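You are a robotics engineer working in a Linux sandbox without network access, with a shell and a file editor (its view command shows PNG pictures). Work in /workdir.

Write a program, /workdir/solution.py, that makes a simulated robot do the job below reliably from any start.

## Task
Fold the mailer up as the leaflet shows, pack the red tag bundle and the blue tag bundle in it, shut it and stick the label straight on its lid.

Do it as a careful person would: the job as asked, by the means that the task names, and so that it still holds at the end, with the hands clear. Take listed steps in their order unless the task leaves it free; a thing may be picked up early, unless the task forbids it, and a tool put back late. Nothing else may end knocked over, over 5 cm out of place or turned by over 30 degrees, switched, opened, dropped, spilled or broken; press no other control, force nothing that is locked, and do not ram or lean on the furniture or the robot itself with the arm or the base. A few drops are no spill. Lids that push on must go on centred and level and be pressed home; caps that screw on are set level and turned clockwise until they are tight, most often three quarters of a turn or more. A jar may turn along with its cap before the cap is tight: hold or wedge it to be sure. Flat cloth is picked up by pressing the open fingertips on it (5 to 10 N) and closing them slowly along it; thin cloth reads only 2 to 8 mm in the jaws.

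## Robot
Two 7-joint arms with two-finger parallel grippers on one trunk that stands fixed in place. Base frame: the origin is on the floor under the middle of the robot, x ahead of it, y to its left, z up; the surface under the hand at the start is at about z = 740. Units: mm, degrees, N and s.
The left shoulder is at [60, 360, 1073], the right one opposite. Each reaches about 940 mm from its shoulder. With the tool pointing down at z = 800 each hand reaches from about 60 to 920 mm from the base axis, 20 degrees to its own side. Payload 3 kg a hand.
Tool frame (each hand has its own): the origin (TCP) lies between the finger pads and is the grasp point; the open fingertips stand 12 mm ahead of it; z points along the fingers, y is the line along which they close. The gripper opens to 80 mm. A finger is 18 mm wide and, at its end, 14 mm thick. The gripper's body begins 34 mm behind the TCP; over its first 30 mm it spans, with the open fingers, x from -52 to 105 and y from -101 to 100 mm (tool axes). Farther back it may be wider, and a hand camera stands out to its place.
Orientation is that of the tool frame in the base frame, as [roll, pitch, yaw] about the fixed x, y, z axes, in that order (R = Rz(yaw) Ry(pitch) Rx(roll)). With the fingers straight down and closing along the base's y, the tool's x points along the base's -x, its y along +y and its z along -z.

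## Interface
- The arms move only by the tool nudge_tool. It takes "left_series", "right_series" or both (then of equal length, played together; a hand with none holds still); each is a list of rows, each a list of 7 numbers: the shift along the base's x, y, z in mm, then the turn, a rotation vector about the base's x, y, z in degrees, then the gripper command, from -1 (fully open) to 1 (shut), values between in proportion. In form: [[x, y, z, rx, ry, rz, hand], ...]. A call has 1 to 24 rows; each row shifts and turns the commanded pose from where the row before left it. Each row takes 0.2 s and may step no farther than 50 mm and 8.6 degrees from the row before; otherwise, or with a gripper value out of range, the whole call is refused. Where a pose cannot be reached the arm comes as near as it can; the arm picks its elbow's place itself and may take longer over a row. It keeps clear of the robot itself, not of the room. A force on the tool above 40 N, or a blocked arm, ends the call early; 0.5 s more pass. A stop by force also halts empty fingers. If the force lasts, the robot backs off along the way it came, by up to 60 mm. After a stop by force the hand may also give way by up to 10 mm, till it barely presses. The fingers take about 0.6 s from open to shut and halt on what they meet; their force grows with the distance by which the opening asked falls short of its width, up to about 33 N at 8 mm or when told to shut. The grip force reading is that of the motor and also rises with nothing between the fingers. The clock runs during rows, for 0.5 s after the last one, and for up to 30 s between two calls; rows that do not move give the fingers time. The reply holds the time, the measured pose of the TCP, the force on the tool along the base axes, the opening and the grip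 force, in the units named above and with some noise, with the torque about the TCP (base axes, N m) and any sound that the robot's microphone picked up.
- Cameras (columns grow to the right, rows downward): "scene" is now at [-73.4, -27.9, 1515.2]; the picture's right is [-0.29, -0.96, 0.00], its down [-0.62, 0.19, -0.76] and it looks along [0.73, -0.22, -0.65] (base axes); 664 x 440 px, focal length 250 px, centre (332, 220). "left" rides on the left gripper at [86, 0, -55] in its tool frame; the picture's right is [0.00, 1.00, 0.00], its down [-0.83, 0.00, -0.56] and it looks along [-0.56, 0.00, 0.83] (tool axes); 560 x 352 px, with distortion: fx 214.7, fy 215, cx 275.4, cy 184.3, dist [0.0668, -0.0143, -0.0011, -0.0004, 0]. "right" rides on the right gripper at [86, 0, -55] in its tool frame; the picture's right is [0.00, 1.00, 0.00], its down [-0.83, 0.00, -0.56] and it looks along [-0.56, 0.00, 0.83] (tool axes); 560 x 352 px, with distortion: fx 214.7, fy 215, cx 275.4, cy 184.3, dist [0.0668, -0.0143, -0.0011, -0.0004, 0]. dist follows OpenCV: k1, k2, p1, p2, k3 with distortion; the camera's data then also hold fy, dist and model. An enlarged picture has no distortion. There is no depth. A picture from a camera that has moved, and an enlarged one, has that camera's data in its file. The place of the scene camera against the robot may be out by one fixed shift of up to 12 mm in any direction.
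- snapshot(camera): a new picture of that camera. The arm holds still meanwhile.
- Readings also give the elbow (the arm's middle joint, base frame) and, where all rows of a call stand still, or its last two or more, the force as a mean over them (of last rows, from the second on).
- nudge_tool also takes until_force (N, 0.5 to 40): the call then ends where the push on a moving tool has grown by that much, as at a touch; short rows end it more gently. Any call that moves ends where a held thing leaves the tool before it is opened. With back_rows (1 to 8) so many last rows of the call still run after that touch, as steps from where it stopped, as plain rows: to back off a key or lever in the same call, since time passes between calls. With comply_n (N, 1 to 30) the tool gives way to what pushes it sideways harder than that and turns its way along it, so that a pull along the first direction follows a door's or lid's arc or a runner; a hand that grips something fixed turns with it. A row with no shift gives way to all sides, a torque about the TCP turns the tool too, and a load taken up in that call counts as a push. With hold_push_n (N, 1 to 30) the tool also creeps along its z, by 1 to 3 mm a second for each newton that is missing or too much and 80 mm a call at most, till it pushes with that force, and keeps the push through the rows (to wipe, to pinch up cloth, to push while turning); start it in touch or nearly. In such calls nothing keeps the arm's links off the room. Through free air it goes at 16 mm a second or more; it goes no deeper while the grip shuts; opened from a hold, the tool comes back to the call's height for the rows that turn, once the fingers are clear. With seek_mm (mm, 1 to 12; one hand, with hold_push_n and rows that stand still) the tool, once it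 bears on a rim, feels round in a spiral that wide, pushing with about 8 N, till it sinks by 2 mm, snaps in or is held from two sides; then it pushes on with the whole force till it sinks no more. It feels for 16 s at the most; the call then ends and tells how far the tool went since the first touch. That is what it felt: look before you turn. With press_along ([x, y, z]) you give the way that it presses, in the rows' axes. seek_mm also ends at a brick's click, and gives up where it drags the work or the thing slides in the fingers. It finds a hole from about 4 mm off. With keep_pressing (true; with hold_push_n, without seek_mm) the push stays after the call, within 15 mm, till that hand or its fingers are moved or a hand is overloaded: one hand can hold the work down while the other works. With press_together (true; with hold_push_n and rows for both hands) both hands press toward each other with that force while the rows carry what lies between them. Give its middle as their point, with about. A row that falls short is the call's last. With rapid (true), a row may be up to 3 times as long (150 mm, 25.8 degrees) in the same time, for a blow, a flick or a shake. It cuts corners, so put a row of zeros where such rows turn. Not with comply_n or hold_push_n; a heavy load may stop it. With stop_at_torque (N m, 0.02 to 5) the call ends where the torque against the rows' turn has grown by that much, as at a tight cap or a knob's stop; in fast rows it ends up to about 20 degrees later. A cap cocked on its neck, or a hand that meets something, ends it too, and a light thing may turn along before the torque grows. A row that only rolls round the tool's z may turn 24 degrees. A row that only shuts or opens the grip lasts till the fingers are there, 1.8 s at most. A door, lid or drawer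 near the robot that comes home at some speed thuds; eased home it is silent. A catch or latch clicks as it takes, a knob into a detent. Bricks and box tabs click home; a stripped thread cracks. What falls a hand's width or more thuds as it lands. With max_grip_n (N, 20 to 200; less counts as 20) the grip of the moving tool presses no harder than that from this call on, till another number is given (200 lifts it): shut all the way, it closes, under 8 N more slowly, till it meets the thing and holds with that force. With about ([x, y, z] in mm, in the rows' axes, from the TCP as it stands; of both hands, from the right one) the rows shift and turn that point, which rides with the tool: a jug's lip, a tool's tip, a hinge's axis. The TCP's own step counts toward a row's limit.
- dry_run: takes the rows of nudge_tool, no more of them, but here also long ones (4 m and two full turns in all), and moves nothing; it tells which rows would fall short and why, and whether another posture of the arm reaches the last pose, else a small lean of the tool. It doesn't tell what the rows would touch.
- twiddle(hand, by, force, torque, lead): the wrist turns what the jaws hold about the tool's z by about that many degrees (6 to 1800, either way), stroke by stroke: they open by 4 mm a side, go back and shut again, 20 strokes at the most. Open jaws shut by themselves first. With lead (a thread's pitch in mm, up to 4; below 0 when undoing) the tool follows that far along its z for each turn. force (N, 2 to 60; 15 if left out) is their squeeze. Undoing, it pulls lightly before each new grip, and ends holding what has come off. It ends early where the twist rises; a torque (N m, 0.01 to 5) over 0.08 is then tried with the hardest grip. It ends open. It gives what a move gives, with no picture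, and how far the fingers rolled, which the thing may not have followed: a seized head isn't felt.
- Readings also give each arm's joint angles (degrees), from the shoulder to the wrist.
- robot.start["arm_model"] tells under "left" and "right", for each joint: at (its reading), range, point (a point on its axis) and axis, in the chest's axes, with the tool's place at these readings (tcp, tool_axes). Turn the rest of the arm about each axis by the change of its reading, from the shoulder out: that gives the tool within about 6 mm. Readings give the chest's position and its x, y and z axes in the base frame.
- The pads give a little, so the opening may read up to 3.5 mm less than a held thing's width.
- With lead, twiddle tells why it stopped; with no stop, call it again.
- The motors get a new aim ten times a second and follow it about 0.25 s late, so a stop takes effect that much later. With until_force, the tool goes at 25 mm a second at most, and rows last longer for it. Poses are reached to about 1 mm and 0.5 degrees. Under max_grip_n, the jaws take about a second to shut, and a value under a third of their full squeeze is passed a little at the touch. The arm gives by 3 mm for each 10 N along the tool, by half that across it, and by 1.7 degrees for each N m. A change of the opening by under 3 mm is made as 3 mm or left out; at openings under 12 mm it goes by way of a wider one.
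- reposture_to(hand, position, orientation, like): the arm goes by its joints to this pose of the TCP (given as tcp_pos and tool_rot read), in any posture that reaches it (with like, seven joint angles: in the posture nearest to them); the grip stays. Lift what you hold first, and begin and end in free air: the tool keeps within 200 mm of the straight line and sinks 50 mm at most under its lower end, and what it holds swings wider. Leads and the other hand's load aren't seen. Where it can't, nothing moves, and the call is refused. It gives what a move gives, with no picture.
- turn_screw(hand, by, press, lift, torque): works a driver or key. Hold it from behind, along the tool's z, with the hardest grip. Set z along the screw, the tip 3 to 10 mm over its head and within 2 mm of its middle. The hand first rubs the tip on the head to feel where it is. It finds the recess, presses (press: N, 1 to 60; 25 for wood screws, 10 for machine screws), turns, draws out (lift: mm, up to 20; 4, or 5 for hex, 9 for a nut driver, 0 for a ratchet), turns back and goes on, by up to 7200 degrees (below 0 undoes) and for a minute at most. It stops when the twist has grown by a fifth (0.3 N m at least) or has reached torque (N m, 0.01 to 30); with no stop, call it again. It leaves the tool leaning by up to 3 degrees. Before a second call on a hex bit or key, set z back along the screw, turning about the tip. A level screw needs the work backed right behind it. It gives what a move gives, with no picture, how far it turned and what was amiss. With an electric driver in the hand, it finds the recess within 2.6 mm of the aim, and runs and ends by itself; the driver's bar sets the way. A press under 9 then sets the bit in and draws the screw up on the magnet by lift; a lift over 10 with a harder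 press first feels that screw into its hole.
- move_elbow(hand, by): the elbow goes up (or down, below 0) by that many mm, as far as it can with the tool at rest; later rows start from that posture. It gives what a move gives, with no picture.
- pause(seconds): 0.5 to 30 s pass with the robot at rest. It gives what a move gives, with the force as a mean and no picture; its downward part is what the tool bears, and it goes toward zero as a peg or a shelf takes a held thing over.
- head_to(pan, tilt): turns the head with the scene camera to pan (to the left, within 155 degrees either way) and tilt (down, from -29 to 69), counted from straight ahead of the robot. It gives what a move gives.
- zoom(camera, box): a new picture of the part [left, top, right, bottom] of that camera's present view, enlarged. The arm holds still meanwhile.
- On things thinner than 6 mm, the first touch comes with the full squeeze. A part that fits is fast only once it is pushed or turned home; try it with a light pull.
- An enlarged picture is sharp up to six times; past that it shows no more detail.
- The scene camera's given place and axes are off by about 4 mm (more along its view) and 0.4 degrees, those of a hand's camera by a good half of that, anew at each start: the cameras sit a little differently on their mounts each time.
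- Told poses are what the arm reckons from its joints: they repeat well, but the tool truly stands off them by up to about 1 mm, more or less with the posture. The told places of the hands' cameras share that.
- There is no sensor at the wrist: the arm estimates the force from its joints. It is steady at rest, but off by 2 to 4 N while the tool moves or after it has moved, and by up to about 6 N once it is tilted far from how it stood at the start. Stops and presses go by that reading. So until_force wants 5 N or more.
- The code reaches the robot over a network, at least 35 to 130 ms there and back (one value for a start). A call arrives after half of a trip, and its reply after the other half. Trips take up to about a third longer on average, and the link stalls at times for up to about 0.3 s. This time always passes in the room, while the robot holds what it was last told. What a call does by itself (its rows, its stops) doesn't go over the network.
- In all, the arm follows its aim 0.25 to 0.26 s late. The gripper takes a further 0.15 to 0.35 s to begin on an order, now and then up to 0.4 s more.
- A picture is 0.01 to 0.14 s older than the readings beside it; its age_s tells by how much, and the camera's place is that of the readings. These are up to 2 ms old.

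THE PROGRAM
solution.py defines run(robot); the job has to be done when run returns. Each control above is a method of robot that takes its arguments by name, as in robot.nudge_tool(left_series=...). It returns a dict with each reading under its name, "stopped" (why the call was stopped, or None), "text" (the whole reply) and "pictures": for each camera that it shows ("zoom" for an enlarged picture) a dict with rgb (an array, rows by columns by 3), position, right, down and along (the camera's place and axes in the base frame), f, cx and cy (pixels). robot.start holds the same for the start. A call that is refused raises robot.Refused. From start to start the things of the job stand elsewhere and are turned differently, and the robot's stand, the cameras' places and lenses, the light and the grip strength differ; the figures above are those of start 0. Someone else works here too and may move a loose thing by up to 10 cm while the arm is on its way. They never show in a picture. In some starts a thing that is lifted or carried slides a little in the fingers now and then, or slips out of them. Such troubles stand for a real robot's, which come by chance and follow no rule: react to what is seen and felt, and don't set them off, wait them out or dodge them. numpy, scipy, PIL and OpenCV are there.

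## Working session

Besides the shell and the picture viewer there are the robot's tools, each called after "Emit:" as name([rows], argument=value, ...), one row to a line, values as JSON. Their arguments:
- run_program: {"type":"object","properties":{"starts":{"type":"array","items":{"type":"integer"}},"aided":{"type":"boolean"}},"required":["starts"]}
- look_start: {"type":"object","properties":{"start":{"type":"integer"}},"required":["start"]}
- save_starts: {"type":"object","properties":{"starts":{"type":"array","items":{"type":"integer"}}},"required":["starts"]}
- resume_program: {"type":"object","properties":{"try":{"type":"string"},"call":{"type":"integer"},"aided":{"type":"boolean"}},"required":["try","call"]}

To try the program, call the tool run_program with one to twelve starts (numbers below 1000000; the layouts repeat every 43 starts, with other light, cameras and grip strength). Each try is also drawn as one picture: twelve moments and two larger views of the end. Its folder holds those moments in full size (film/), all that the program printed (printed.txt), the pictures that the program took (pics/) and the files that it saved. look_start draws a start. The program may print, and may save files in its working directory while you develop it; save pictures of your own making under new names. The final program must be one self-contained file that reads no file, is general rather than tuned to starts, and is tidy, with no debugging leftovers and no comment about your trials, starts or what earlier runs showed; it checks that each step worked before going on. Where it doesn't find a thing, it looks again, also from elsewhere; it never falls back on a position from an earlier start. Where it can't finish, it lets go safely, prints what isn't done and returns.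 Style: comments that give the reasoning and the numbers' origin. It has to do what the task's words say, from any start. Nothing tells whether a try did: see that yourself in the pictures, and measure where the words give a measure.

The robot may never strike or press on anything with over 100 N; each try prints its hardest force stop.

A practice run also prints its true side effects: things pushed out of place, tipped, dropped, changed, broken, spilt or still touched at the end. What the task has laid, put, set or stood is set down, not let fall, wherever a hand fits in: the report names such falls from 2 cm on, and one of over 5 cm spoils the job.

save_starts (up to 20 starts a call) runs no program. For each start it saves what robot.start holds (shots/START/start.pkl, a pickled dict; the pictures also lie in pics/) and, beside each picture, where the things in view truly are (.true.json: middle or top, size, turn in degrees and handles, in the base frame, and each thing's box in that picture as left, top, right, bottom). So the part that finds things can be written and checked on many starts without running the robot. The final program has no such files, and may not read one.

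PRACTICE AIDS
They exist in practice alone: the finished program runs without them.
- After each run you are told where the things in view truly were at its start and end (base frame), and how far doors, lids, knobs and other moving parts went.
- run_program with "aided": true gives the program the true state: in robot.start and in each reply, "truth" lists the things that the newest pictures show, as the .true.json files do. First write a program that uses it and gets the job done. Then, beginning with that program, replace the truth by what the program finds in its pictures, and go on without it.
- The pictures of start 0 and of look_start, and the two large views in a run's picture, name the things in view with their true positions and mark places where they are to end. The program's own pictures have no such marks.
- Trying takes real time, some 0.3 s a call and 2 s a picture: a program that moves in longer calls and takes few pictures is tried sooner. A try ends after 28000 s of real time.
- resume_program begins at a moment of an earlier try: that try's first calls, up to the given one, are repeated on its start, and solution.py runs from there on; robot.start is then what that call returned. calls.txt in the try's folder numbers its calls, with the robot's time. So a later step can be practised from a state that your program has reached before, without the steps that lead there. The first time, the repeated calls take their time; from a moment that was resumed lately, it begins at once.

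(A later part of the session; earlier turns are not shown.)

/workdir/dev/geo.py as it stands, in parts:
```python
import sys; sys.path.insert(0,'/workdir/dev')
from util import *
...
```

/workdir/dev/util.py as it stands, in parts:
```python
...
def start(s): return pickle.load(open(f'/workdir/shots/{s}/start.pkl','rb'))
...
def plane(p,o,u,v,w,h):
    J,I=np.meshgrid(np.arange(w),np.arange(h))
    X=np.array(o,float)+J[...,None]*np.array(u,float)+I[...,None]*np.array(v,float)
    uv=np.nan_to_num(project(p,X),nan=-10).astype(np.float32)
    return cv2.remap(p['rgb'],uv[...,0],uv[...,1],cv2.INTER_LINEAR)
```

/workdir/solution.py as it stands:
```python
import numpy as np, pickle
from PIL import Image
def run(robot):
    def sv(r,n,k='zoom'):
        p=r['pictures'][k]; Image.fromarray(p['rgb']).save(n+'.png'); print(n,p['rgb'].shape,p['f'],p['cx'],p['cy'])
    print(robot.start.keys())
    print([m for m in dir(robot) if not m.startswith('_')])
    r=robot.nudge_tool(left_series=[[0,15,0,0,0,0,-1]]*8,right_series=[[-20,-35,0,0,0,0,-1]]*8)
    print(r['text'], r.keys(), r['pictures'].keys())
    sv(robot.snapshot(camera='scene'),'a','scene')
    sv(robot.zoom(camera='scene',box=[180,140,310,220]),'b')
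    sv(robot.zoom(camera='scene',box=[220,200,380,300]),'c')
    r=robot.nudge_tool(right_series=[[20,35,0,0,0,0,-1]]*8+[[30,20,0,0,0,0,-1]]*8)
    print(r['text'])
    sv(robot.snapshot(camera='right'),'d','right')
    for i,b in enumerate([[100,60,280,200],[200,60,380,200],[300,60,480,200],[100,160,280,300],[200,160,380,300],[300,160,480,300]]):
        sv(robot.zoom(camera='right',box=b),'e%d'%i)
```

View /workdir/t0.png

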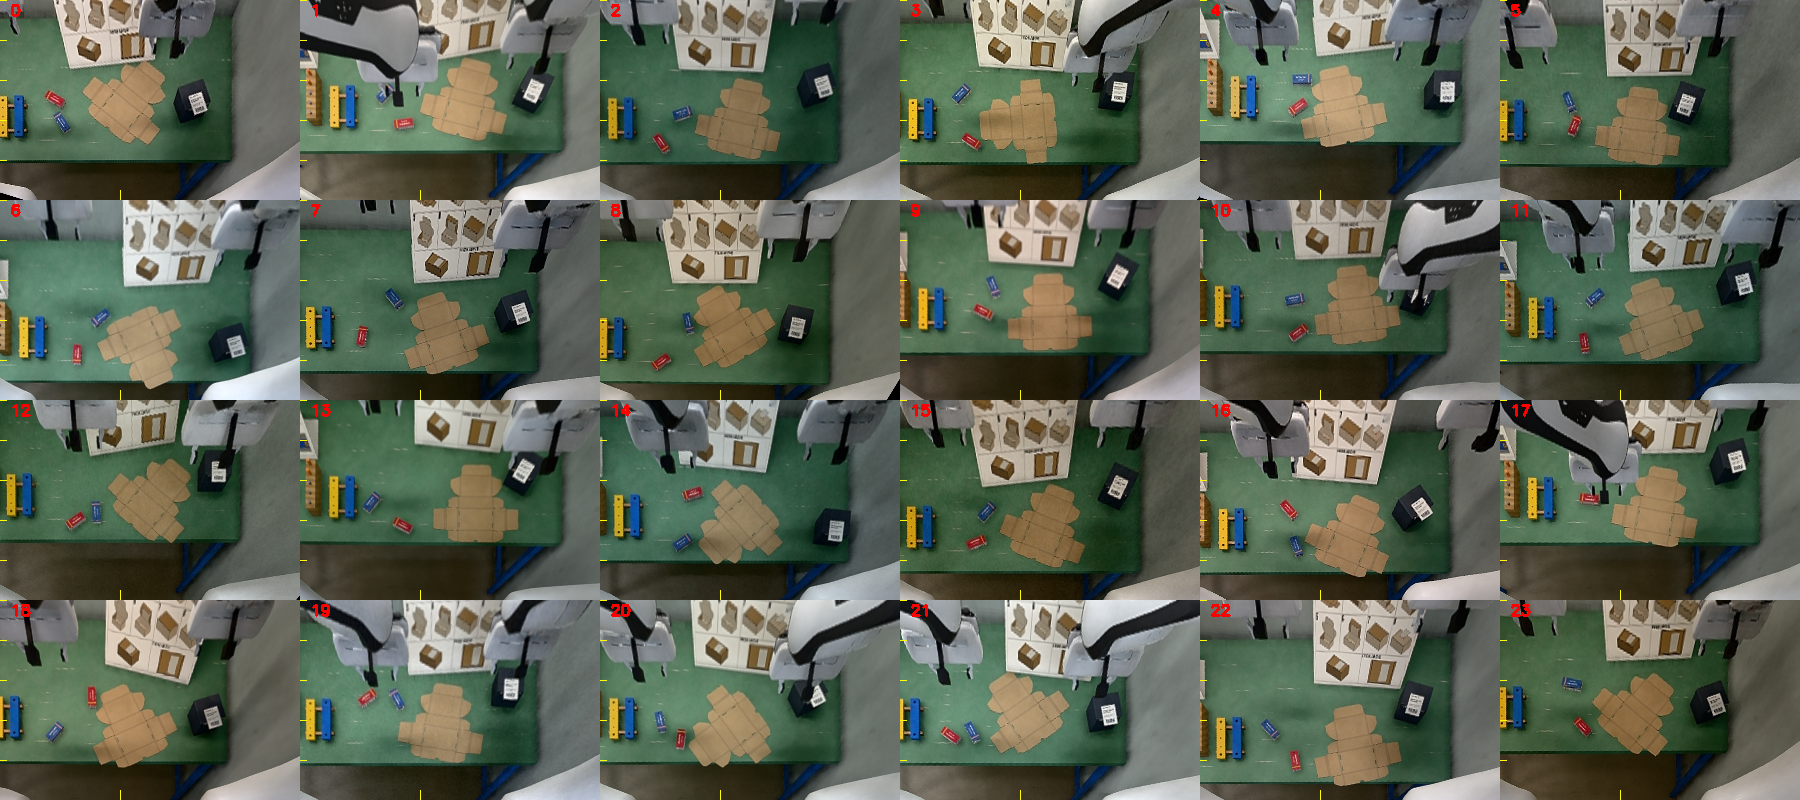

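View /workdir/t1.png

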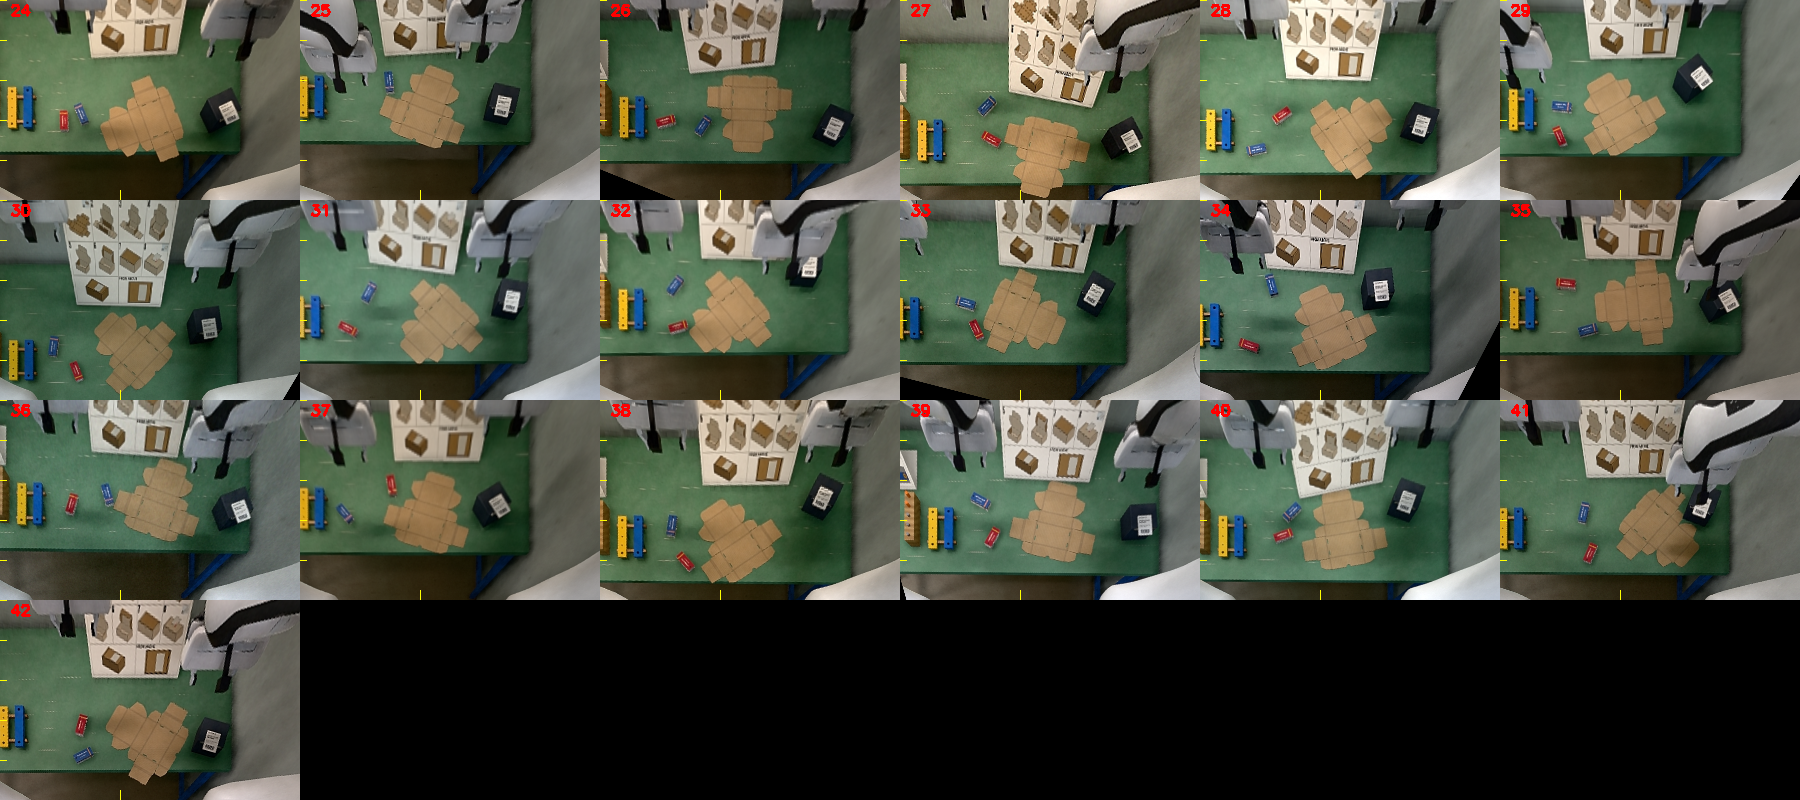

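```bash
cd /workdir; cat > dev/lib.py <<'E'
import numpy as np, cv2, pickle, math
from PIL import Image
from scipy.spatial.transform import Rotation as Rot
np.set_printoptions(precision=1,suppress=True,linewidth=160)
def rot(axis,deg):
    a=np.asarray(axis,float); return Rot.from_rotvec(a/np.linalg.norm(a)*np.radians(deg)).as_matrix()
X,Y,Z=np.eye(3)
def frame(z,x):
    z=np.asarray(z,float); z=z/np.linalg.norm(z); x=np.asarray(x,float); x=x-z*(x@z); x/=np.linalg.norm(x)
    return np.column_stack([x,np.cross(z,x),z])
DOWN=frame(-Z,-X)
def gcmd(w): return float(np.clip(1-w/40,-1,1))
class Bot:
    def __init__(s,robot):
        s.r=robot; s.last=robot.start; s.T={}; s.n=0
        s.cmd={h:s.pose(h) for h in('left','right')}
        s.w={h:(0 if s.last[h+'_gripper_width']<8 else s.last[h+'_gripper_width']) for h in('left','right')}
        s.note(robot.start)
    def note(s,r):
        if 'left_tcp_pos' in r: s.last=r
        for x in r.get('truth',[]): s.T[x['name']]=x
        return r
    def pose(s,h):
        return np.array(s.last[h+'_tcp_pos'],float),Rot.from_euler('xyz',s.last[h+'_tool_rot'],degrees=True).as_matrix()
    def force(s,h): return np.array(s.last[h+'_wrist_force'])
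    def rows(s,ways,step=40,turn=8):
        hs=list(ways); cur={h:(*s.cmd[h],s.w[h]) for h in hs}; out={h:[] for h in hs}
        for k in range(max(len(v) for v in ways.values())):
            d={}; n=1
            for h in hs:
                t=ways[h][min(k,len(ways[h])-1)]
                p=cur[h][0] if t[0] is None else np.array(t[0],float); R=cur[h][1] if len(t)<2 or t[1] is None else t[1]; w=cur[h][2] if len(t)<3 or t[2] is None else t[2]
                dp=p-cur[h][0]; dr=np.degrees(Rot.from_matrix(R@cur[h][1].T).as_rotvec())
                n=max(n,math.ceil(np.linalg.norm(dp)/step-1e-6),math.ceil(np.linalg.norm(dr)/turn-1e-6)); d[h]=(dp,dr,w); cur[h]=(p,R,w)
            for h in hs: out[h]+=[[*map(float,d[h][0]/n),*map(float,d[h][1]/n),gcmd(d[h][2])]]*n
        return out,cur
    def move(s,left=None,right=None,step=40,turn=8,quiet=False,**kw):
        ways={h:(v if isinstance(v,list) else [v]) for h,v in(('left',left),('right',right)) if v is not None}
        out,cur=s.rows(ways,step,turn); n=len(next(iter(out.values())))
        for i in range(0,n,24):
            r=s.note(s.r.nudge_tool(**{h+'_series':v[i:i+24] for h,v in out.items()},**kw))
            odd=[l for l in r['text'].split('\n') if not any(l.startswith(a) for a in('time_s','left_','right_','chest','head','left joints','right joints'))]
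            if odd and not quiet: print('   !',odd)
            if r['stopped']: break
        for h in ways:
            s.w[h]=cur[h][2]; s.cmd[h]=cur[h][:2] if not r['stopped'] else s.pose(h)
        return r
    def state(s,tag=''):
        o=[]
        for h in('left','right'):
            p,R=s.pose(h); o.append('%s %s e%s %.1fdeg F%s w%.1f'%(h[0],p,p-s.cmd[h][0],np.degrees(Rot.from_matrix(R@s.cmd[h][1].T).magnitude()),s.force(h),s.last[h+'_gripper_width']))
        print(tag,'t%.0f'%s.last['time_s'],' | '.join(o))
    def pic(s,name,cam='scene',box=None):
        r=s.r.zoom(camera=cam,box=[int(v) for v in box]) if box is not None else s.r.snapshot(camera=cam)
        s.note(r); s.fresh=r.get('truth',[]); p=r['pictures']['zoom' if box is not None else cam]
        if name:
            Image.fromarray(p['rgb']).save('p_'+name+'.png'); pickle.dump(p,open('p_'+name+'.pkl','wb'))
        return p
E
cat > dev/mk.sh <<'E'
#!/bin/bash
cd /workdir; cat "$@" > solution.py; python3 -m py_compile solution.py
E
chmod +x dev/mk.sh
cat > dev/e1.py <<'E'
def run(robot):
    b=Bot(robot)
    m=np.array(b.T['mailer']['centre'])
    # camera straight down over blank
    Rc=rot(Y,34.3)@DOWN
    print(Rc@np.array([-.563,0,.826]))
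    b.move(left=([450,350,1050],DOWN),right=([450,-300,1050],DOWN))
    b.move(right=(m+[60,0,330]-Rc@np.array([86,0,-55]),Rc)); b.state()
    b.pic('top','right')
    for i,bx in enumerate([[110,40,290,200],[260,40,440,200],[150,160,400,320]]): b.pic('top%d'%i,'right',bx)
    # left hand seen by right camera
    b.move(right=([450,-300,1050],DOWN))
    b.move(left=([520,60,950],DOWN,80))
    Rr=frame([0,np.cos(np.radians(34.3)),np.sin(np.radians(34.3))],[0,0,-1])
    Rr=rot(X,55.7)@frame(-Z,-Y)
    Rr=frame([0,np.cos(np.radians(34.3)),-np.sin(np.radians(34.3))],[0,-1,-1])
    print(Rr@np.array([-.563,0,.826]))
    b.move(right=([450,-300,1050],frame(-Z,-Y)))
    b.move(right=(np.array([520,-260,950])-Rr@np.array([86,0,-55]),Rr)); b.state()
    b.pic('side','right'); b.pic('side1','right',[175,40,375,220]); b.pic('side2','right',[235,145,315,205]);print(b.pose('left'))
    b.move(left=([520,60,950],rot(Z,90)@DOWN,80)); b.state()
    b.pic('front','right'); b.pic('front1','right',[175,40,375,220]); b.pic('front2','right',[225,140,325,205]);print(b.pose('left'))
    b.move(left=[(None,None,0)]*4); b.state()
    b.pic('front3','right',[235,145,315,205]);print(b.pose('left'))
    b.pic('own','left',[200,200,360,330])
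E
dev/mk.sh dev/lib.py dev/e1.py
```

```text
(no output)
```

Emit:
run_program(starts=[9], aided=true)

```text
start 9: the program ran to its end; ended at 25 s after 20 calls; force stops 0; side effects: none; picture: runs/007_start9/film.png
truly, at the start (base frame, mm): mailer middle [561.0, -145.0, 741.0], turned -88.0 degrees; red tag bundle middle [630.0, 182.0, 748.0], turned -117.0 degrees; mailer inside top [565.0, -145.0, 743.0], turned -88.0 degrees; blue tag bundle middle [755.0, 134.0, 748.0], turned -159.0 degrees; label middle [728.0, -439.0, 815.0], turned -119.0 degrees; mailer right back ear middle [646.0, -251.0, 741.0], turned to 0.0 degrees (shut 90.0, open 0.0); mailer right wall top middle [566.0, -294.0, 741.0], turned to 0.0 degrees (shut 90.0, open 0.0); mailer right inner wall middle [567.0, -326.0, 741.0], turned to 0.0 degrees (shut 90.0, open 0.0); mailer right outer wall middle [565.0, -262.0, 741.0], turned to -0.0 degrees (shut 90.0, open 0.0); mailer right lid wing middle [728.0, -238.0, 741.0], turned to 0.0 degrees (shut 90.0, open 0.0); mailer right front ear middle [483.0, -257.0, 741.0], turned to -0.0 degrees (shut 90.0, open 0.0); mailer back wall middle [644.0, -143.0, 741.0], turned to -0.0 degrees (shut 90.0, open 0.0); label feeder middle [764.0, -458.0, 777.0], turned -119.0 degrees; mailer lid middle [724.0, -140.0, 741.0], turned to -0.0 degrees (shut 90.0, open 0.0); mailer left inner wall middle [555.0, 35.0, 741.0], turned to 0.0 degrees (shut 90.0, open 0.0); mailer front wall middle [479.0, -148.0, 741.0], turned to 0.0 degrees (shut 90.0, open 0.0)
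truly, at the end (base frame, mm): mailer middle [561.0, -145.0, 741.0], turned -88.0 degrees; red tag bundle middle [630.0, 182.0, 748.0], turned -117.0 degrees; mailer inside top [565.0, -145.0, 743.0], turned -88.0 degrees; blue tag bundle middle [755.0, 134.0, 748.0], turned -159.0 degrees; label middle [728.0, -439.0, 815.0], turned -119.0 degrees; mailer left inner wall middle [555.0, 35.0, 741.0], turned to 0.0 degrees (shut 90.0, open 0.0); mailer left wall top middle [556.0, 3.0, 741.0], turned to 0.0 degrees (shut 90.0, open 0.0); mailer left outer wall middle [557.0, -29.0, 741.0], turned to -0.0 degrees (shut 90.0, open 0.0); mailer left front ear middle [476.0, -40.0, 741.0], turned to -0.0 degrees (shut 90.0, open 0.0); mailer front wall middle [479.0, -148.0, 741.0], turned to 0.0 degrees (shut 90.0, open 0.0); mailer left back ear middle [639.0, -34.0, 741.0], turned to 0.0 degrees (shut 90.0, open 0.0); mailer right front ear middle [483.0, -257.0, 741.0], turned to -0.0 degrees (shut 90.0, open 0.0); mailer right outer wall middle [565.0, -262.0, 741.0], turned to -0.0 degrees (shut 90.0, open 0.0); mailer back wall middle [644.0, -143.0, 741.0], turned to -0.0 degrees (shut 90.0, open 0.0); mailer right wall top middle [566.0, -294.0, 741.0], turned to 0.0 degrees (shut 90.0, open 0.0); mailer right back ear middle [646.0, -251.0, 741.0], turned to 0.0 degrees (shut 90.0, open 0.0)
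truly, parts that move: mailer right back ear turns from 90 (shut) to 0 (open) degrees: 0 at the start, 0 to 0 on the way, 0 at the end; mailer right wall top turns from 90 (shut) to 0 (open) degrees: 0 at the start, 0 to 0 on the way, 0 at the end; mailer right inner wall turns from 90 (shut) to 0 (open) degrees: 0 at the start, 0 to 0 on the way, 0 at the end; mailer right outer wall turns from 90 (shut) to 0 (open) degrees: -0 at the start, -0 to -0 on the way, -0 at the end; mailer right lid wing turns from 90 (shut) to 0 (open) degrees: 0 at the start, 0 to 0 on the way, 0 at the end; mailer right front ear turns from 90 (shut) to 0 (open) degrees: -0 at the start, -0 to -0 on the way, -0 at the end; mailer back wall turns from 90 (shut) to 0 (open) degrees: -0 at the start, -0 to -0 on the way, -0 at the end; mailer lid turns from 90 (shut) to 0 (open) degrees: -0 at the start, -0 to -0 on the way, -0 at the end
[-0.  0. -1.]
 t5 l [ 449.8  349.8 1049.7] e[-0.2 -0.2 -0.3] 0.1deg F[0.2 0.6 0. ] w80.0 | r [ 661.8 -146.6  977.2] e[ 0.7 -1.6  0.1] 0.2deg F[ 0.1 -0.5  1.1] w80.0
[ 0.  1. -0.]
 t17 l [520.2  60.6 950.2] e[0.2 0.6 0.2] 0.1deg F[-0.8  1.2 -0.1] w80.0 | r [ 520.  -166.4  989.2] e[ 0.  -0.3 -0.9] 0.3deg F[3.2 1.  0.5] w80.0
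(array([520.2,  60.6, 950.2]), array([[-1., -0.,  0.],
       [-0.,  1., -0.],
       [-0., -0., -1.]]))
 t21 l [520.4  61.1 949.5] e[ 0.4  1.1 -0.5] 0.2deg F[0.7 0.9 1.4] w80.0 | r [ 520.1 -166.2  989. ] e[ 0.1 -0.1 -1.1] 0.2deg F[2.6 0.2 1.1] w80.0
(array([520.4,  61.1, 949.5]), array([[-0., -1., -0.],
       [-1.,  0., -0.],
       [ 0.,  0., -1.]]))
 t24 l [520.1  60.7 949.7] e[ 0.1  0.7 -0.3] 0.1deg F[0.2 0.2 1.5] w0.0 | r [ 520.  -166.4  989.1] e[ 0.  -0.3 -1. ] 0.2deg F[2.5 0.2 1.2] w80.0
(array([520.1,  60.7, 949.7]), array([[ 0., -1., -0.],
       [-1., -0., -0.],
       [-0.,  0., -1.]]))
```

```bash
cd /workdir; cat > dev/mont.py <<'E'
import sys,glob,os
from PIL import Image,ImageDraw
# mont.py run cols scale names...
run=sorted(glob.glob(f'/workdir/runs/{sys.argv[1]}*'))[-1]; cols=int(sys.argv[2]); sc=float(sys.argv[3])
names=sys.argv[4:]
fs=[]
for n in names: fs+=sorted(glob.glob(f'{run}/p_{n}.png'))
ims=[Image.open(f) for f in fs]
w=int(max(i.width for i in ims)*sc); h=int(max(i.height for i in ims)*sc)
W=Image.new('RGB',(w*cols,h*((len(ims)+cols-1)//cols)))
for k,(i,f) in enumerate(zip(ims,fs)):
    i=i.resize((int(i.width*sc),int(i.height*sc)),Image.LANCZOS); ImageDraw.Draw(i).text((4,2),os.path.basename(f)[2:-4],fill=(255,255,0)); W.paste(i,(w*(k%cols),h*(k//cols)))
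W.save('/workdir/t.png')
E
cat > dev/a1.py <<'E'
import sys; sys.path.insert(0,'/workdir/dev')
from util import *
L=lambda n:pickle.load(open(f'/workdir/runs/007_start9/p_{n}.pkl','rb'))
def grid(im,x0,y0,sx,sy,step):
    h,w=im.shape[:2]
    for v in range(-400,401,step):
        j=int(round((v-x0)/sx)); i=int(round((v-y0)/sy))
        if 0<=j<w:
            im[:,j]=im[:,j]*.6+np.array([0,100,100]); cv2.putText(im,str(v),(j+1,10),0,.35,(255,0,0))
        if 0<=i<h:
            im[i]=im[i]*.6+np.array([0,100,100]); cv2.putText(im,str(v),(1,i-1),0,.35,(255,0,0))
    return im
o=np.array([520.3,61,949.6])
a=grid(plane(L('side'),o+[-130,0,260],[.5,0,0],[0,0,-.5],520,580),-130,260,.5,-.5,20)
b=grid(plane(L('front'),o+[-130,0,260],[.5,0,0],[0,0,-.5],520,580),-130,260,.5,-.5,20)
c=grid(plane(L('front3'),o+[-35,0,50],[.125,0,0],[0,0,-.125],560,580),-35,50,.125,-.125,10)
d=grid(plane(L('side2'),o+[-35,-47,50],[.125,0,0],[0,0,-.125],520,580),-35,50,.125,-.125,10)
e=grid(plane(L('front1'),o+[-130,0,120],[.25,0,0],[0,0,-.25],1080,580),-130,120,.25,-.25,20)
Image.fromarray(np.vstack([np.hstack([a,b,c]),np.hstack([d,e])])).save('/workdir/t.png')
E
python3 dev/a1.py
```

```text
(no output)
```

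View /workdir/t.png

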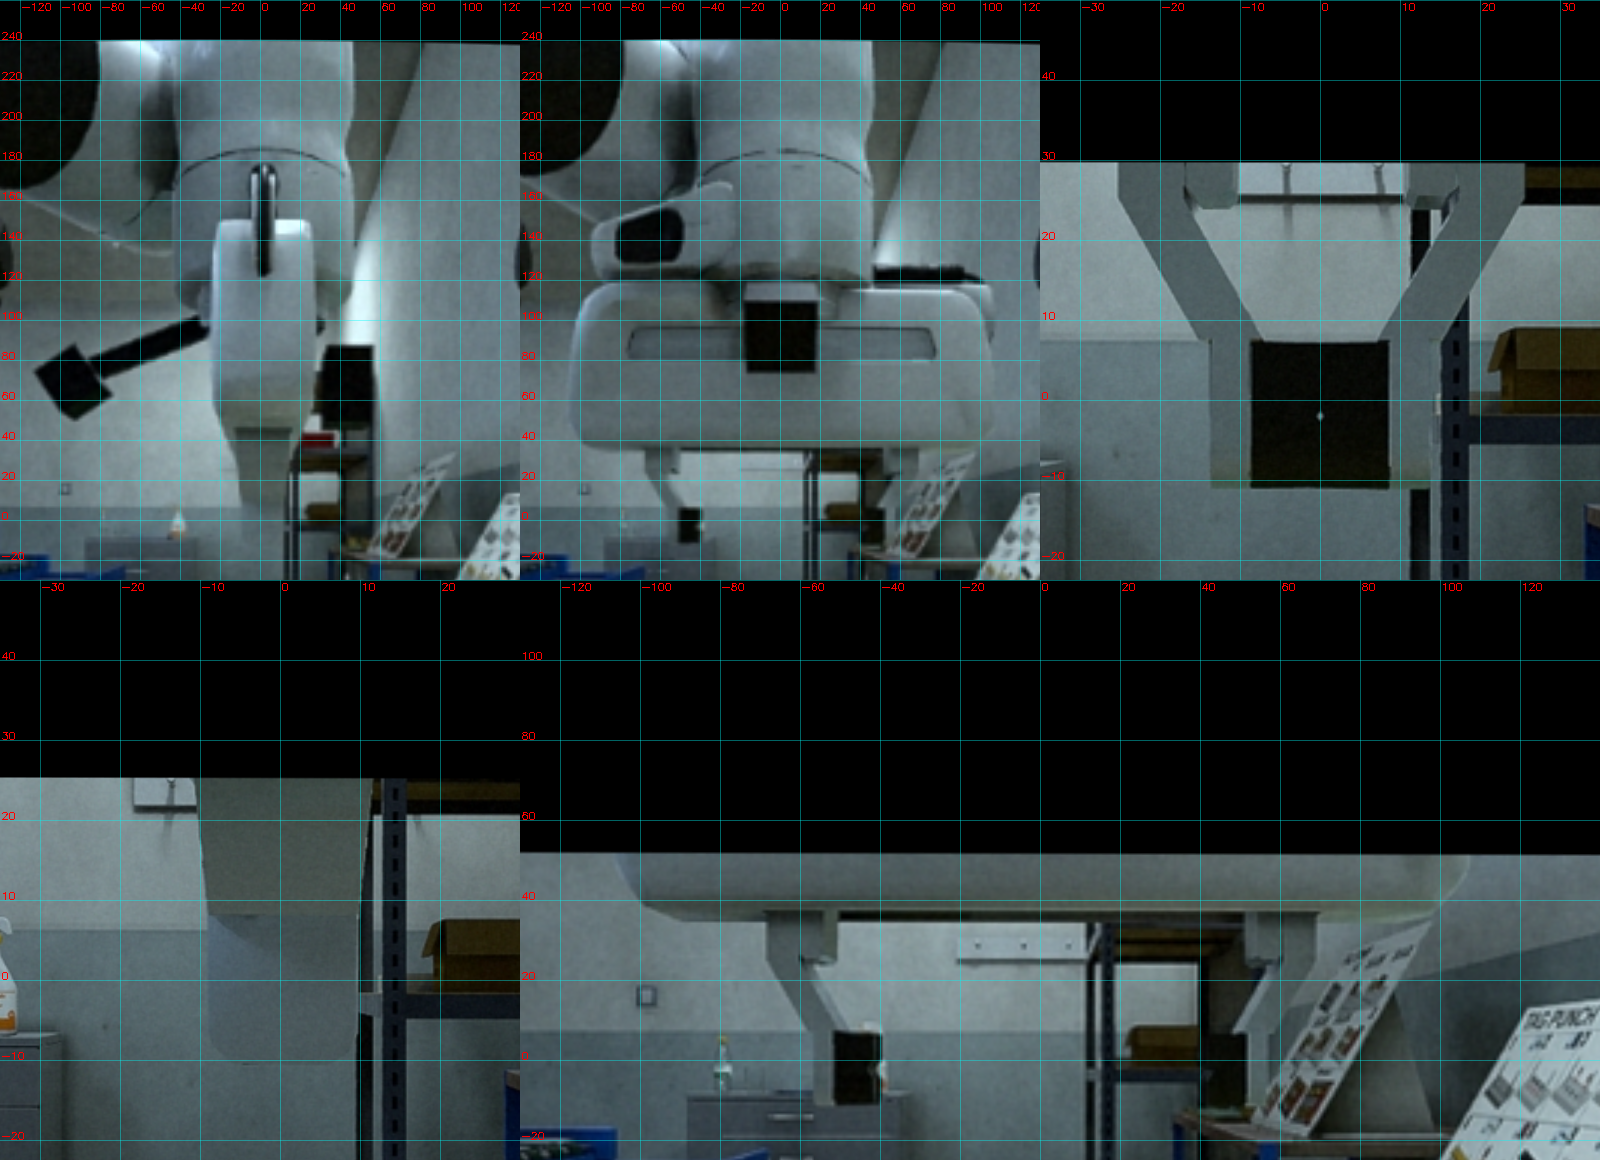

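```bash
cd /workdir; cat > dev/a2.py <<'E'
import sys; sys.path.insert(0,'/workdir/dev')
from util import *
L=lambda n:pickle.load(open(f'/workdir/runs/007_start9/p_{n}.pkl','rb'))
a=np.radians(-88); ex=np.array([np.cos(a),np.sin(a),0]); ey=np.array([-np.sin(a),np.cos(a),0]); c=np.array([561,-145,743.])
s=.3
W=None
for n in['top','top2','top0','top1']:
    im=plane(L(n),c-220*ex+280*ey,s*ex,-s*ey,int(440/s),int(400/s))
    m=cv2.erode((im.sum(2)>0).astype(np.uint8),np.ones((5,5)))>0
    if W is None: W=im
    W[m]=im[m]
W=W.copy()
for v in range(-220,281,20):
    j=int(round((v+220)/s)); i=int(round((280-v)/s))
    if 0<=j<W.shape[1]: W[:,j]=W[:,j]*.7+np.array([0,70,70]); cv2.putText(W,str(v),(j+1,10),0,.4,(255,255,255))
    if 0<=i<W.shape[0]: W[i]=W[i]*.7+np.array([0,70,70]); cv2.putText(W,str(v),(1,i-1),0,.4,(255,255,255))
Image.fromarray(W).save('/workdir/t.png')
E
python3 dev/a2.py
```

```text
(no output)
```

View /workdir/t.png

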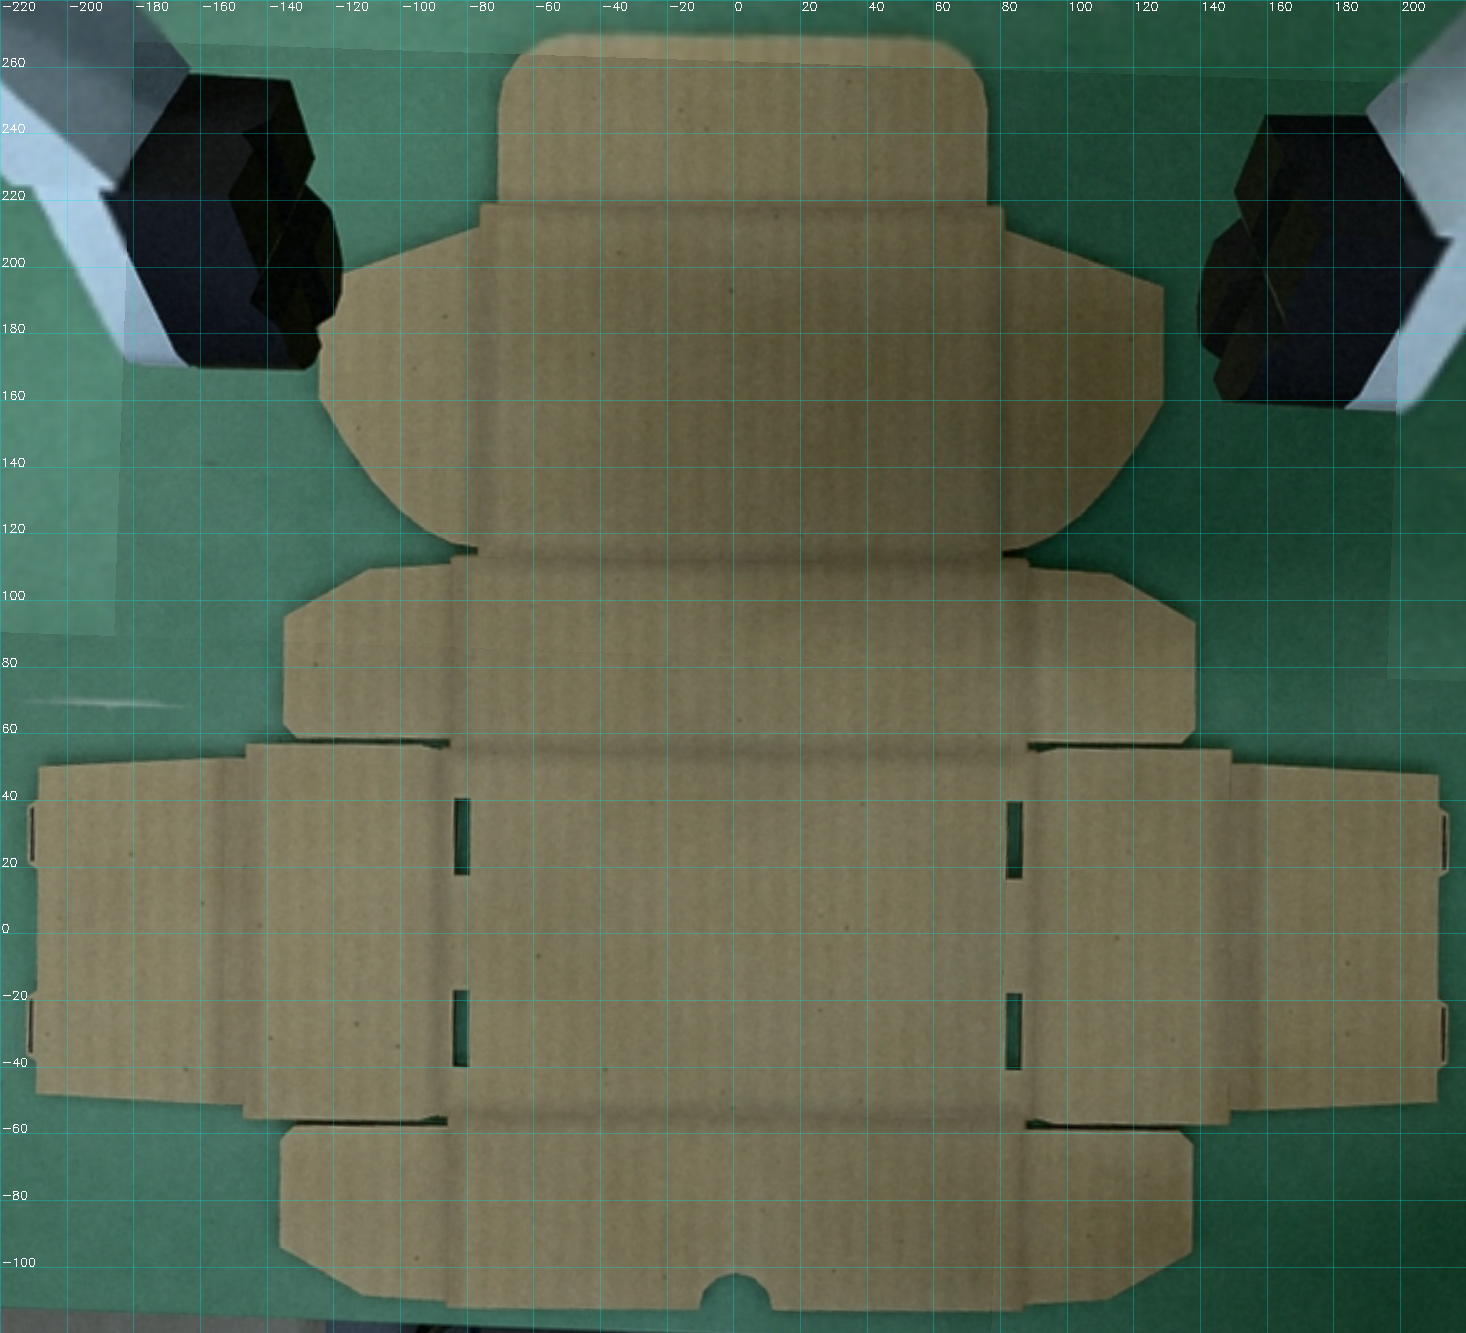

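```bash
cd /workdir; cat >> dev/lib.py <<'E'
class Fr:
    def __init__(s,c,yaw): s.c=np.array([c[0],c[1],740.]); s.R=rot(Z,yaw); s.yaw=yaw
    def __call__(s,x,y,z): return s.c+s.R@np.array([x,y,z],float)
    def d(s,x,y,z=0): return s.R@np.array([x,y,z],float)
    def inv(s,p): return s.R.T@(np.asarray(p)-s.c)
def short(n): return ''.join(w[0] for w in n.split()[1:]).upper()
def angles(b,tag='',cam='scene',name=None,box=None):
    b.pic(name,cam,box)
    m=[x for x in b.fresh if x['name']=='mailer']
    print(tag,' '.join('%s=%.0f'%(short(x['name']),x['now']) for x in sorted(b.fresh,key=lambda x:x['name']) if 'now' in x),m and (m[0]['centre'],m[0]['yaw'],m[0]['tilt']))
def proj(p,Xw):
    d=np.asarray(Xw,float)-p['position']; z=d@p['along']
    return np.stack([p['cx']+p['f']*(d@p['right'])/z,p['cy']+p['f']*(d@p['down'])/z],-1)
def view(b,name,c,r=220):
    p=b.r.start['pictures']['scene'] if 'scene' in b.r.start.get('pictures',{}) else None
    if p is None:
        if not hasattr(b,'sc'): b.sc=b.pic(None)
        p=b.sc
    u=proj(p,c); k=r*p['f']/np.linalg.norm(c-p['position'])
    angles(b,name,'scene',name,[u[0]-k,u[1]-k*.66,u[0]+k,u[1]+k*.66])
def tool(M,cam,lean=(1,0),deg=0):
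    "tool down, camera toward cam (mailer axes), wrist leaning toward lean by deg"
    R=frame(-Z,M.d(*cam))
    return rot(np.cross(Z,M.d(*lean)),deg)@R
E
cat > dev/e2.py <<'E'
def run(robot):
    b=Bot(robot)
    m=b.T['mailer']; M=Fr(m['centre'],m['yaw'])
    RL=tool(M,(-1,0),(-1,0),15); RR=tool(M,(1,0))
    b.move(left=(M(-40,0,200),RL,60),right=(M(225,0,200),RR,0))
    b.move(left=(M(-40,0,30),RL,60),right=(M(225,0,30),RR,0)); b.state()
    r=b.move(left=(M(-40,0,8),),step=4,until_force=10); b.state('hold'); print(M.inv(b.pose('left')[0]))
    r=b.move(right=(M(225,0,5),),step=4,until_force=6); b.state('touch'); print(M.inv(b.pose('right')[0]))
    r=b.move(right=[(None,)]*3); b.state('still')
    z0=M.inv(b.pose('right')[0])[2]
    b.move(right=(M(225,0,z0+1.5),)); b.state('up')
    for x in (219,217,216,215,214):
        b.move(right=[(M(x,0,z0+1.5),)]*3); b.state(x)
    view(b,'a0',M(60,0,30))
    for k,a in enumerate((2,5,10,15,20,30)):
        c,s=np.cos(np.radians(a)),np.sin(np.radians(a))
        b.move(right=[(M(88+9+117*c,0,z0+1.5+117*s),)]*2,step=4); b.state(a)
        view(b,'a%d'%(k+1),M(60,0,30))
E
dev/mk.sh dev/lib.py dev/e2.py
```

```text
(no output)
```

Emit:
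run_program(starts=[9], aided=true)

```text
start 9: the program ran to its end; ended at 28 s after 24 calls; force stops 0; side effects: order box is still touched; picture: runs/008_start9/film.png
truly, at the start (base frame, mm): mailer middle [561.0, -145.0, 741.0], turned -88.0 degrees; red tag bundle middle [630.0, 182.0, 748.0], turned -117.0 degrees; mailer inside top [565.0, -145.0, 743.0], turned -88.0 degrees; blue tag bundle middle [755.0, 134.0, 748.0], turned -159.0 degrees; label middle [728.0, -439.0, 815.0], turned -119.0 degrees; mailer right back ear middle [646.0, -251.0, 741.0], turned to 0.0 degrees (shut 90.0, open 0.0); mailer right wall top middle [566.0, -294.0, 741.0], turned to 0.0 degrees (shut 90.0, open 0.0); mailer right inner wall middle [567.0, -326.0, 741.0], turned to 0.0 degrees (shut 90.0, open 0.0); mailer right outer wall middle [565.0, -262.0, 741.0], turned to -0.0 degrees (shut 90.0, open 0.0); mailer right lid wing middle [728.0, -238.0, 741.0], turned to 0.0 degrees (shut 90.0, open 0.0); mailer right front ear middle [483.0, -257.0, 741.0], turned to -0.0 degrees (shut 90.0, open 0.0); mailer back wall middle [644.0, -143.0, 741.0], turned to -0.0 degrees (shut 90.0, open 0.0); label feeder middle [764.0, -458.0, 777.0], turned -119.0 degrees; mailer lid middle [724.0, -140.0, 741.0], turned to -0.0 degrees (shut 90.0, open 0.0); mailer left inner wall middle [555.0, 35.0, 741.0], turned to 0.0 degrees (shut 90.0, open 0.0); mailer front wall middle [479.0, -148.0, 741.0], turned to 0.0 degrees (shut 90.0, open 0.0)
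truly, at the end (base frame, mm): mailer middle [562.0, -142.0, 742.0], turned -89.0 degrees; red tag bundle middle [630.0, 182.0, 748.0], turned -117.0 degrees; mailer inside top [566.0, -142.0, 743.0], turned -89.0 degrees; blue tag bundle middle [755.0, 134.0, 748.0], turned -159.0 degrees; mailer right inner wall middle [566.0, -322.0, 742.0], turned to -0.0 degrees (shut 90.0, open 0.0); mailer left outer wall middle [559.0, -25.0, 742.0], turned to 0.0 degrees (shut 90.0, open 0.0); mailer right wall top middle [565.0, -291.0, 742.0], turned to -0.0 degrees (shut 90.0, open 0.0); mailer front wall middle [480.0, -144.0, 742.0], turned to 0.0 degrees (shut 90.0, open 0.0); mailer back wall middle [644.0, -140.0, 742.0], turned to -0.0 degrees (shut 90.0, open 0.0); mailer left front ear middle [478.0, -35.0, 742.0], turned to 0.0 degrees (shut 90.0, open 0.0); mailer right outer wall middle [565.0, -259.0, 742.0], turned to 0.0 degrees (shut 90.0, open 0.0); mailer left back ear middle [640.0, -32.0, 742.0], turned to 0.0 degrees (shut 90.0, open 0.0); mailer left wall top middle [558.0, 7.0, 742.0], turned to -0.0 degrees (shut 90.0, open 0.0); mailer right back ear middle [645.0, -249.0, 742.0], turned to 0.0 degrees (shut 90.0, open 0.0); mailer right front ear middle [483.0, -252.0, 742.0], turned to 0.0 degrees (shut 90.0, open 0.0); mailer left inner wall middle [557.0, 38.0, 742.0], turned to -0.0 degrees (shut 90.0, open 0.0)
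truly, parts that move: mailer right back ear turns from 90 (shut) to 0 (open) degrees: 0 at the start, 0 to 0 on the way, 0 at the end; mailer right wall top turns from 90 (shut) to 0 (open) degrees: 0 at the start, 0 to 0 on the way, -0 at the end; mailer right inner wall turns from 90 (shut) to 0 (open) degrees: 0 at the start, 0 to 0 on the way, -0 at the end; mailer right outer wall turns from 90 (shut) to 0 (open) degrees: -0 at the start, -0 to -0 on the way, 0 at the end; mailer right lid wing turns from 90 (shut) to 0 (open) degrees: 0 at the start, 0 to 0 on the way, 0 at the end; mailer right front ear turns from 90 (shut) to 0 (open) degrees: -0 at the start, -0 to -0 on the way, 0 at the end; mailer back wall turns from 90 (shut) to 0 (open) degrees: -0 at the start, -0 to -0 on the way, -0 at the end; mailer lid turns from 90 (shut) to 0 (open) degrees: -0 at the start, -0 to -0 on the way, -0 at the end
53.9] e[ 0.7  0.1 -0.5] 0.0deg F[-1.  -1.5  0.7] w0.0
219 t12 l [ 560.5 -104.9  756.8] e[ 0.  -0.1  0. ] 0.0deg F[-0.4  0.5  1. ] w60.0 | r [ 569.7 -364.   753.5] e[ 1.1 -0.1 -0.9] 0.0deg F[ 0.5 -1.5  0.3] w0.0
217 t13 l [ 560.4 -104.8  756.8] e[-0.1  0.   0. ] 0.0deg F[-0.4  0.7  0.9] w60.0 | r [ 568.8 -361.8  753.6] e[ 0.2  0.1 -0.8] 0.0deg F[ 0.5 -0.9  0. ] w0.0
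216 t15 l [ 560.5 -104.8  756.8] e[0. 0. 0.] 0.0deg F[-0.5  0.5  0.9] w60.0 | r [ 569.  -360.8  753.7] e[ 0.5  0.1 -0.7] 0.0deg F[ 0.5 -1.4  0.2] w0.0
215 t16 l [ 560.4 -104.8  756.8] e[-0.1  0.   0. ] 0.0deg F[-0.3  0.7  0.7] w60.0 | r [ 568.9 -359.6  753.8] e[ 0.4  0.3 -0.6] 0.0deg F[ 1.  -1.4  1.2] w0.0
214 t17 l [ 560.5 -104.8  756.8] e[0. 0. 0.] 0.0deg F[-0.4  0.7  1. ] w60.0 | r [ 569.  -358.5  754.1] e[ 0.5  0.4 -0.3] 0.0deg F[ 0.8 -2.4  1.3] w0.0
a0 BW=-0 FW=0 LBE=0 LFE=0 LOW=0 LWT=-0 RBE=0 RFE=0 RIW=-0 ROW=0 RWT=-0 ([562.0, -142.0, 742.0], -89.0, 0)
2 t19 l [ 560.4 -104.8  756.8] e[-0.1  0.   0. ] 0.0deg F[-0.5  1.4  0.9] w60.0 | r [ 569.  -358.6  758.2] e[ 0.5  0.2 -0.3] 0.1deg F[0.2 0.3 0.8] w0.0
a1 BW=-0 FW=0 LBE=0 LFE=0 LOW=0 LWT=-0 RBE=0 RFE=0 RIW=-0 ROW=0 RWT=-0 ([562.0, -142.0, 742.0], -89.0, 0)
5 t20 l [ 560.4 -104.8  756.8] e[-0.1  0.   0. ] 0.0deg F[-0.7  1.5  1. ] w60.0 | r [ 569.1 -358.7  764.3] e[ 0.6 -0.3 -0.3] 0.0deg F[ 0.7 -1.5  0.1] w0.0
a2 BW=-0 FW=0 LBE=0 LFE=0 LOW=0 LWT=-0 RBE=0 RFE=0 RIW=-0 ROW=0 RWT=-0 ([562.0, -142.0, 742.0], -89.0, 0)
10 t22 l [ 560.4 -104.8  756.8] e[-0.1  0.   0. ] 0.0deg F[-0.9  1.7  1.4] w60.0 | r [ 569.  -357.4  774.3] e[ 0.6 -0.3 -0.4] 0.0deg F[-1.7  0.   0.5] w0.0
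a3 BW=-0 FW=0 LBE=0 LFE=0 LOW=0 LWT=-0 RBE=0 RFE=0 RIW=-0 ROW=0 RWT=-0 ([562.0, -142.0, 742.0], -89.0, 0)
15 t24 l [ 560.4 -104.8  756.8] e[-0.1  0.   0. ] 0.0deg F[-0.9  1.5  1.1] w60.0 | r [ 569.1 -355.2  784.2] e[ 0.8 -0.3 -0.5] 0.0deg F[ 0.5 -0.9 -0.5] w0.0
a4 BW=-0 FW=0 LBE=0 LFE=0 LOW=0 LWT=-0 RBE=0 RFE=0 RIW=-0 ROW=0 RWT=-0 ([562.0, -142.0, 742.0], -89.0, 0)
20 t25 l [ 560.4 -104.8  756.8] e[-0.1  0.   0. ] 0.0deg F[-0.7  1.4  1.2] w60.0 | r [ 569.6 -352.5  794.1] e[ 1.4 -0.7 -0.3] 0.1deg F[ 0.5 -1.2 -0.1] w0.0
a5 BW=-0 FW=0 LBE=0 LFE=0 LOW=0 LWT=-0 RBE=0 RFE=0 RIW=-0 ROW=0 RWT=-0 ([562.0, -142.0, 742.0], -89.0, 0)
30 t28 l [ 560.4 -104.8  756.8] e[-0.1  0.   0. ] 0.0deg F[-0.9  1.4  1.1] w60.0 | r [ 568.7 -343.7  812.3] e[ 0.8 -0.5 -0.6] 0.0deg F[ 1.  -0.8  1.5] w0.0
a6 BW=-0 FW=0 LBE=0 LFE=0 LOW=0 LWT=-0 RBE=0 RFE=0 RIW=-0 ROW=0 RWT=-0 ([562.0, -142.0, 742.0], -89.0, 0)
```

```bash
cd /workdir; head -12 runs/008_start9/printed.txt | cut -c1-420; python3 dev/mont.py 008 2 1 a0 a6
```

```text
 t5 l [ 559.4 -104.9  770.8] e[-0.2  0.1  0.8] 0.2deg F[-0.2  1.2  1. ] w60.0 | r [ 569.  -369.5  771.1] e[0.1 0.4 1.1] 0.2deg F[ 1.5 -1.1  1.6] w0.0
   ! ["stopped in row 6 (left hand): the force on the tool changed by as much as was asked; the commanded pose now lies on the row's line, as far along as the tool got"]
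hold t7 l [ 560.5 -104.8  756.8] e[0. 0. 0.] 0.0deg F[0.  0.8 0.5] w60.0 | r [ 568.7 -369.9  770.8] e[-0.2 -0.   0.8] 0.2deg F[ 0.8 -2.2  2.7] w0.0
[-40.2   0.9  16.8]
   ! ["stopped in row 7 (right hand): the force on the tool changed by as much as was asked; the commanded pose now lies on the row's line, as far along as the tool got"]
touch t9 l [ 560.4 -104.8  756.8] e[-0.1  0.   0. ] 0.0deg F[-0.4  0.5  0.7] w60.0 | r [ 568.2 -370.   752.8] e[0. 0. 0.] 0.0deg F[ 0.1 -0.9  2.5] w0.0
[225.1  -0.7  12.8]
still t10 l [ 560.4 -104.8  756.8] e[-0.1  0.   0. ] 0.0deg F[-0.4  0.5  1. ] w60.0 | r [ 568.4 -370.   752.9] e[0.2 0.  0.1] 0.0deg F[ 0.5 -0.8  2.1] w0.0
up t11 l [ 560.4 -104.8  756.8] e[-0.1  0.   0. ] 0.0deg F[-0.5  0.7  1. ] w60.0 | r [ 569.6 -369.8  753.9] e[ 0.7  0.1 -0.5] 0.0deg F[-1.  -1.5  0.7] w0.0
219 t12 l [ 560.5 -104.9  756.8] e[ 0.  -0.1  0. ] 0.0deg F[-0.4  0.5  1. ] w60.0 | r [ 569.7 -364.   753.5] e[ 1.1 -0.1 -0.9] 0.0deg F[ 0.5 -1.5  0.3] w0.0
217 t13 l [ 560.4 -104.8  756.8] e[-0.1  0.   0. ] 0.0deg F[-0.4  0.7  0.9] w60.0 | r [ 568.8 -361.8  753.6] e[ 0.2  0.1 -0.8] 0.0deg F[ 0.5 -0.9  0. ] w0.0
216 t15 l [ 560.5 -104.8  756.8] e[0. 0. 0.] 0.0deg F[-0.5  0.5  0.9] w60.0 | r [ 569.  -360.8  753.7] e[ 0.5  0.1 -0.7] 0.0deg F[ 0.5 -1.4  0.2] w0.0
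```

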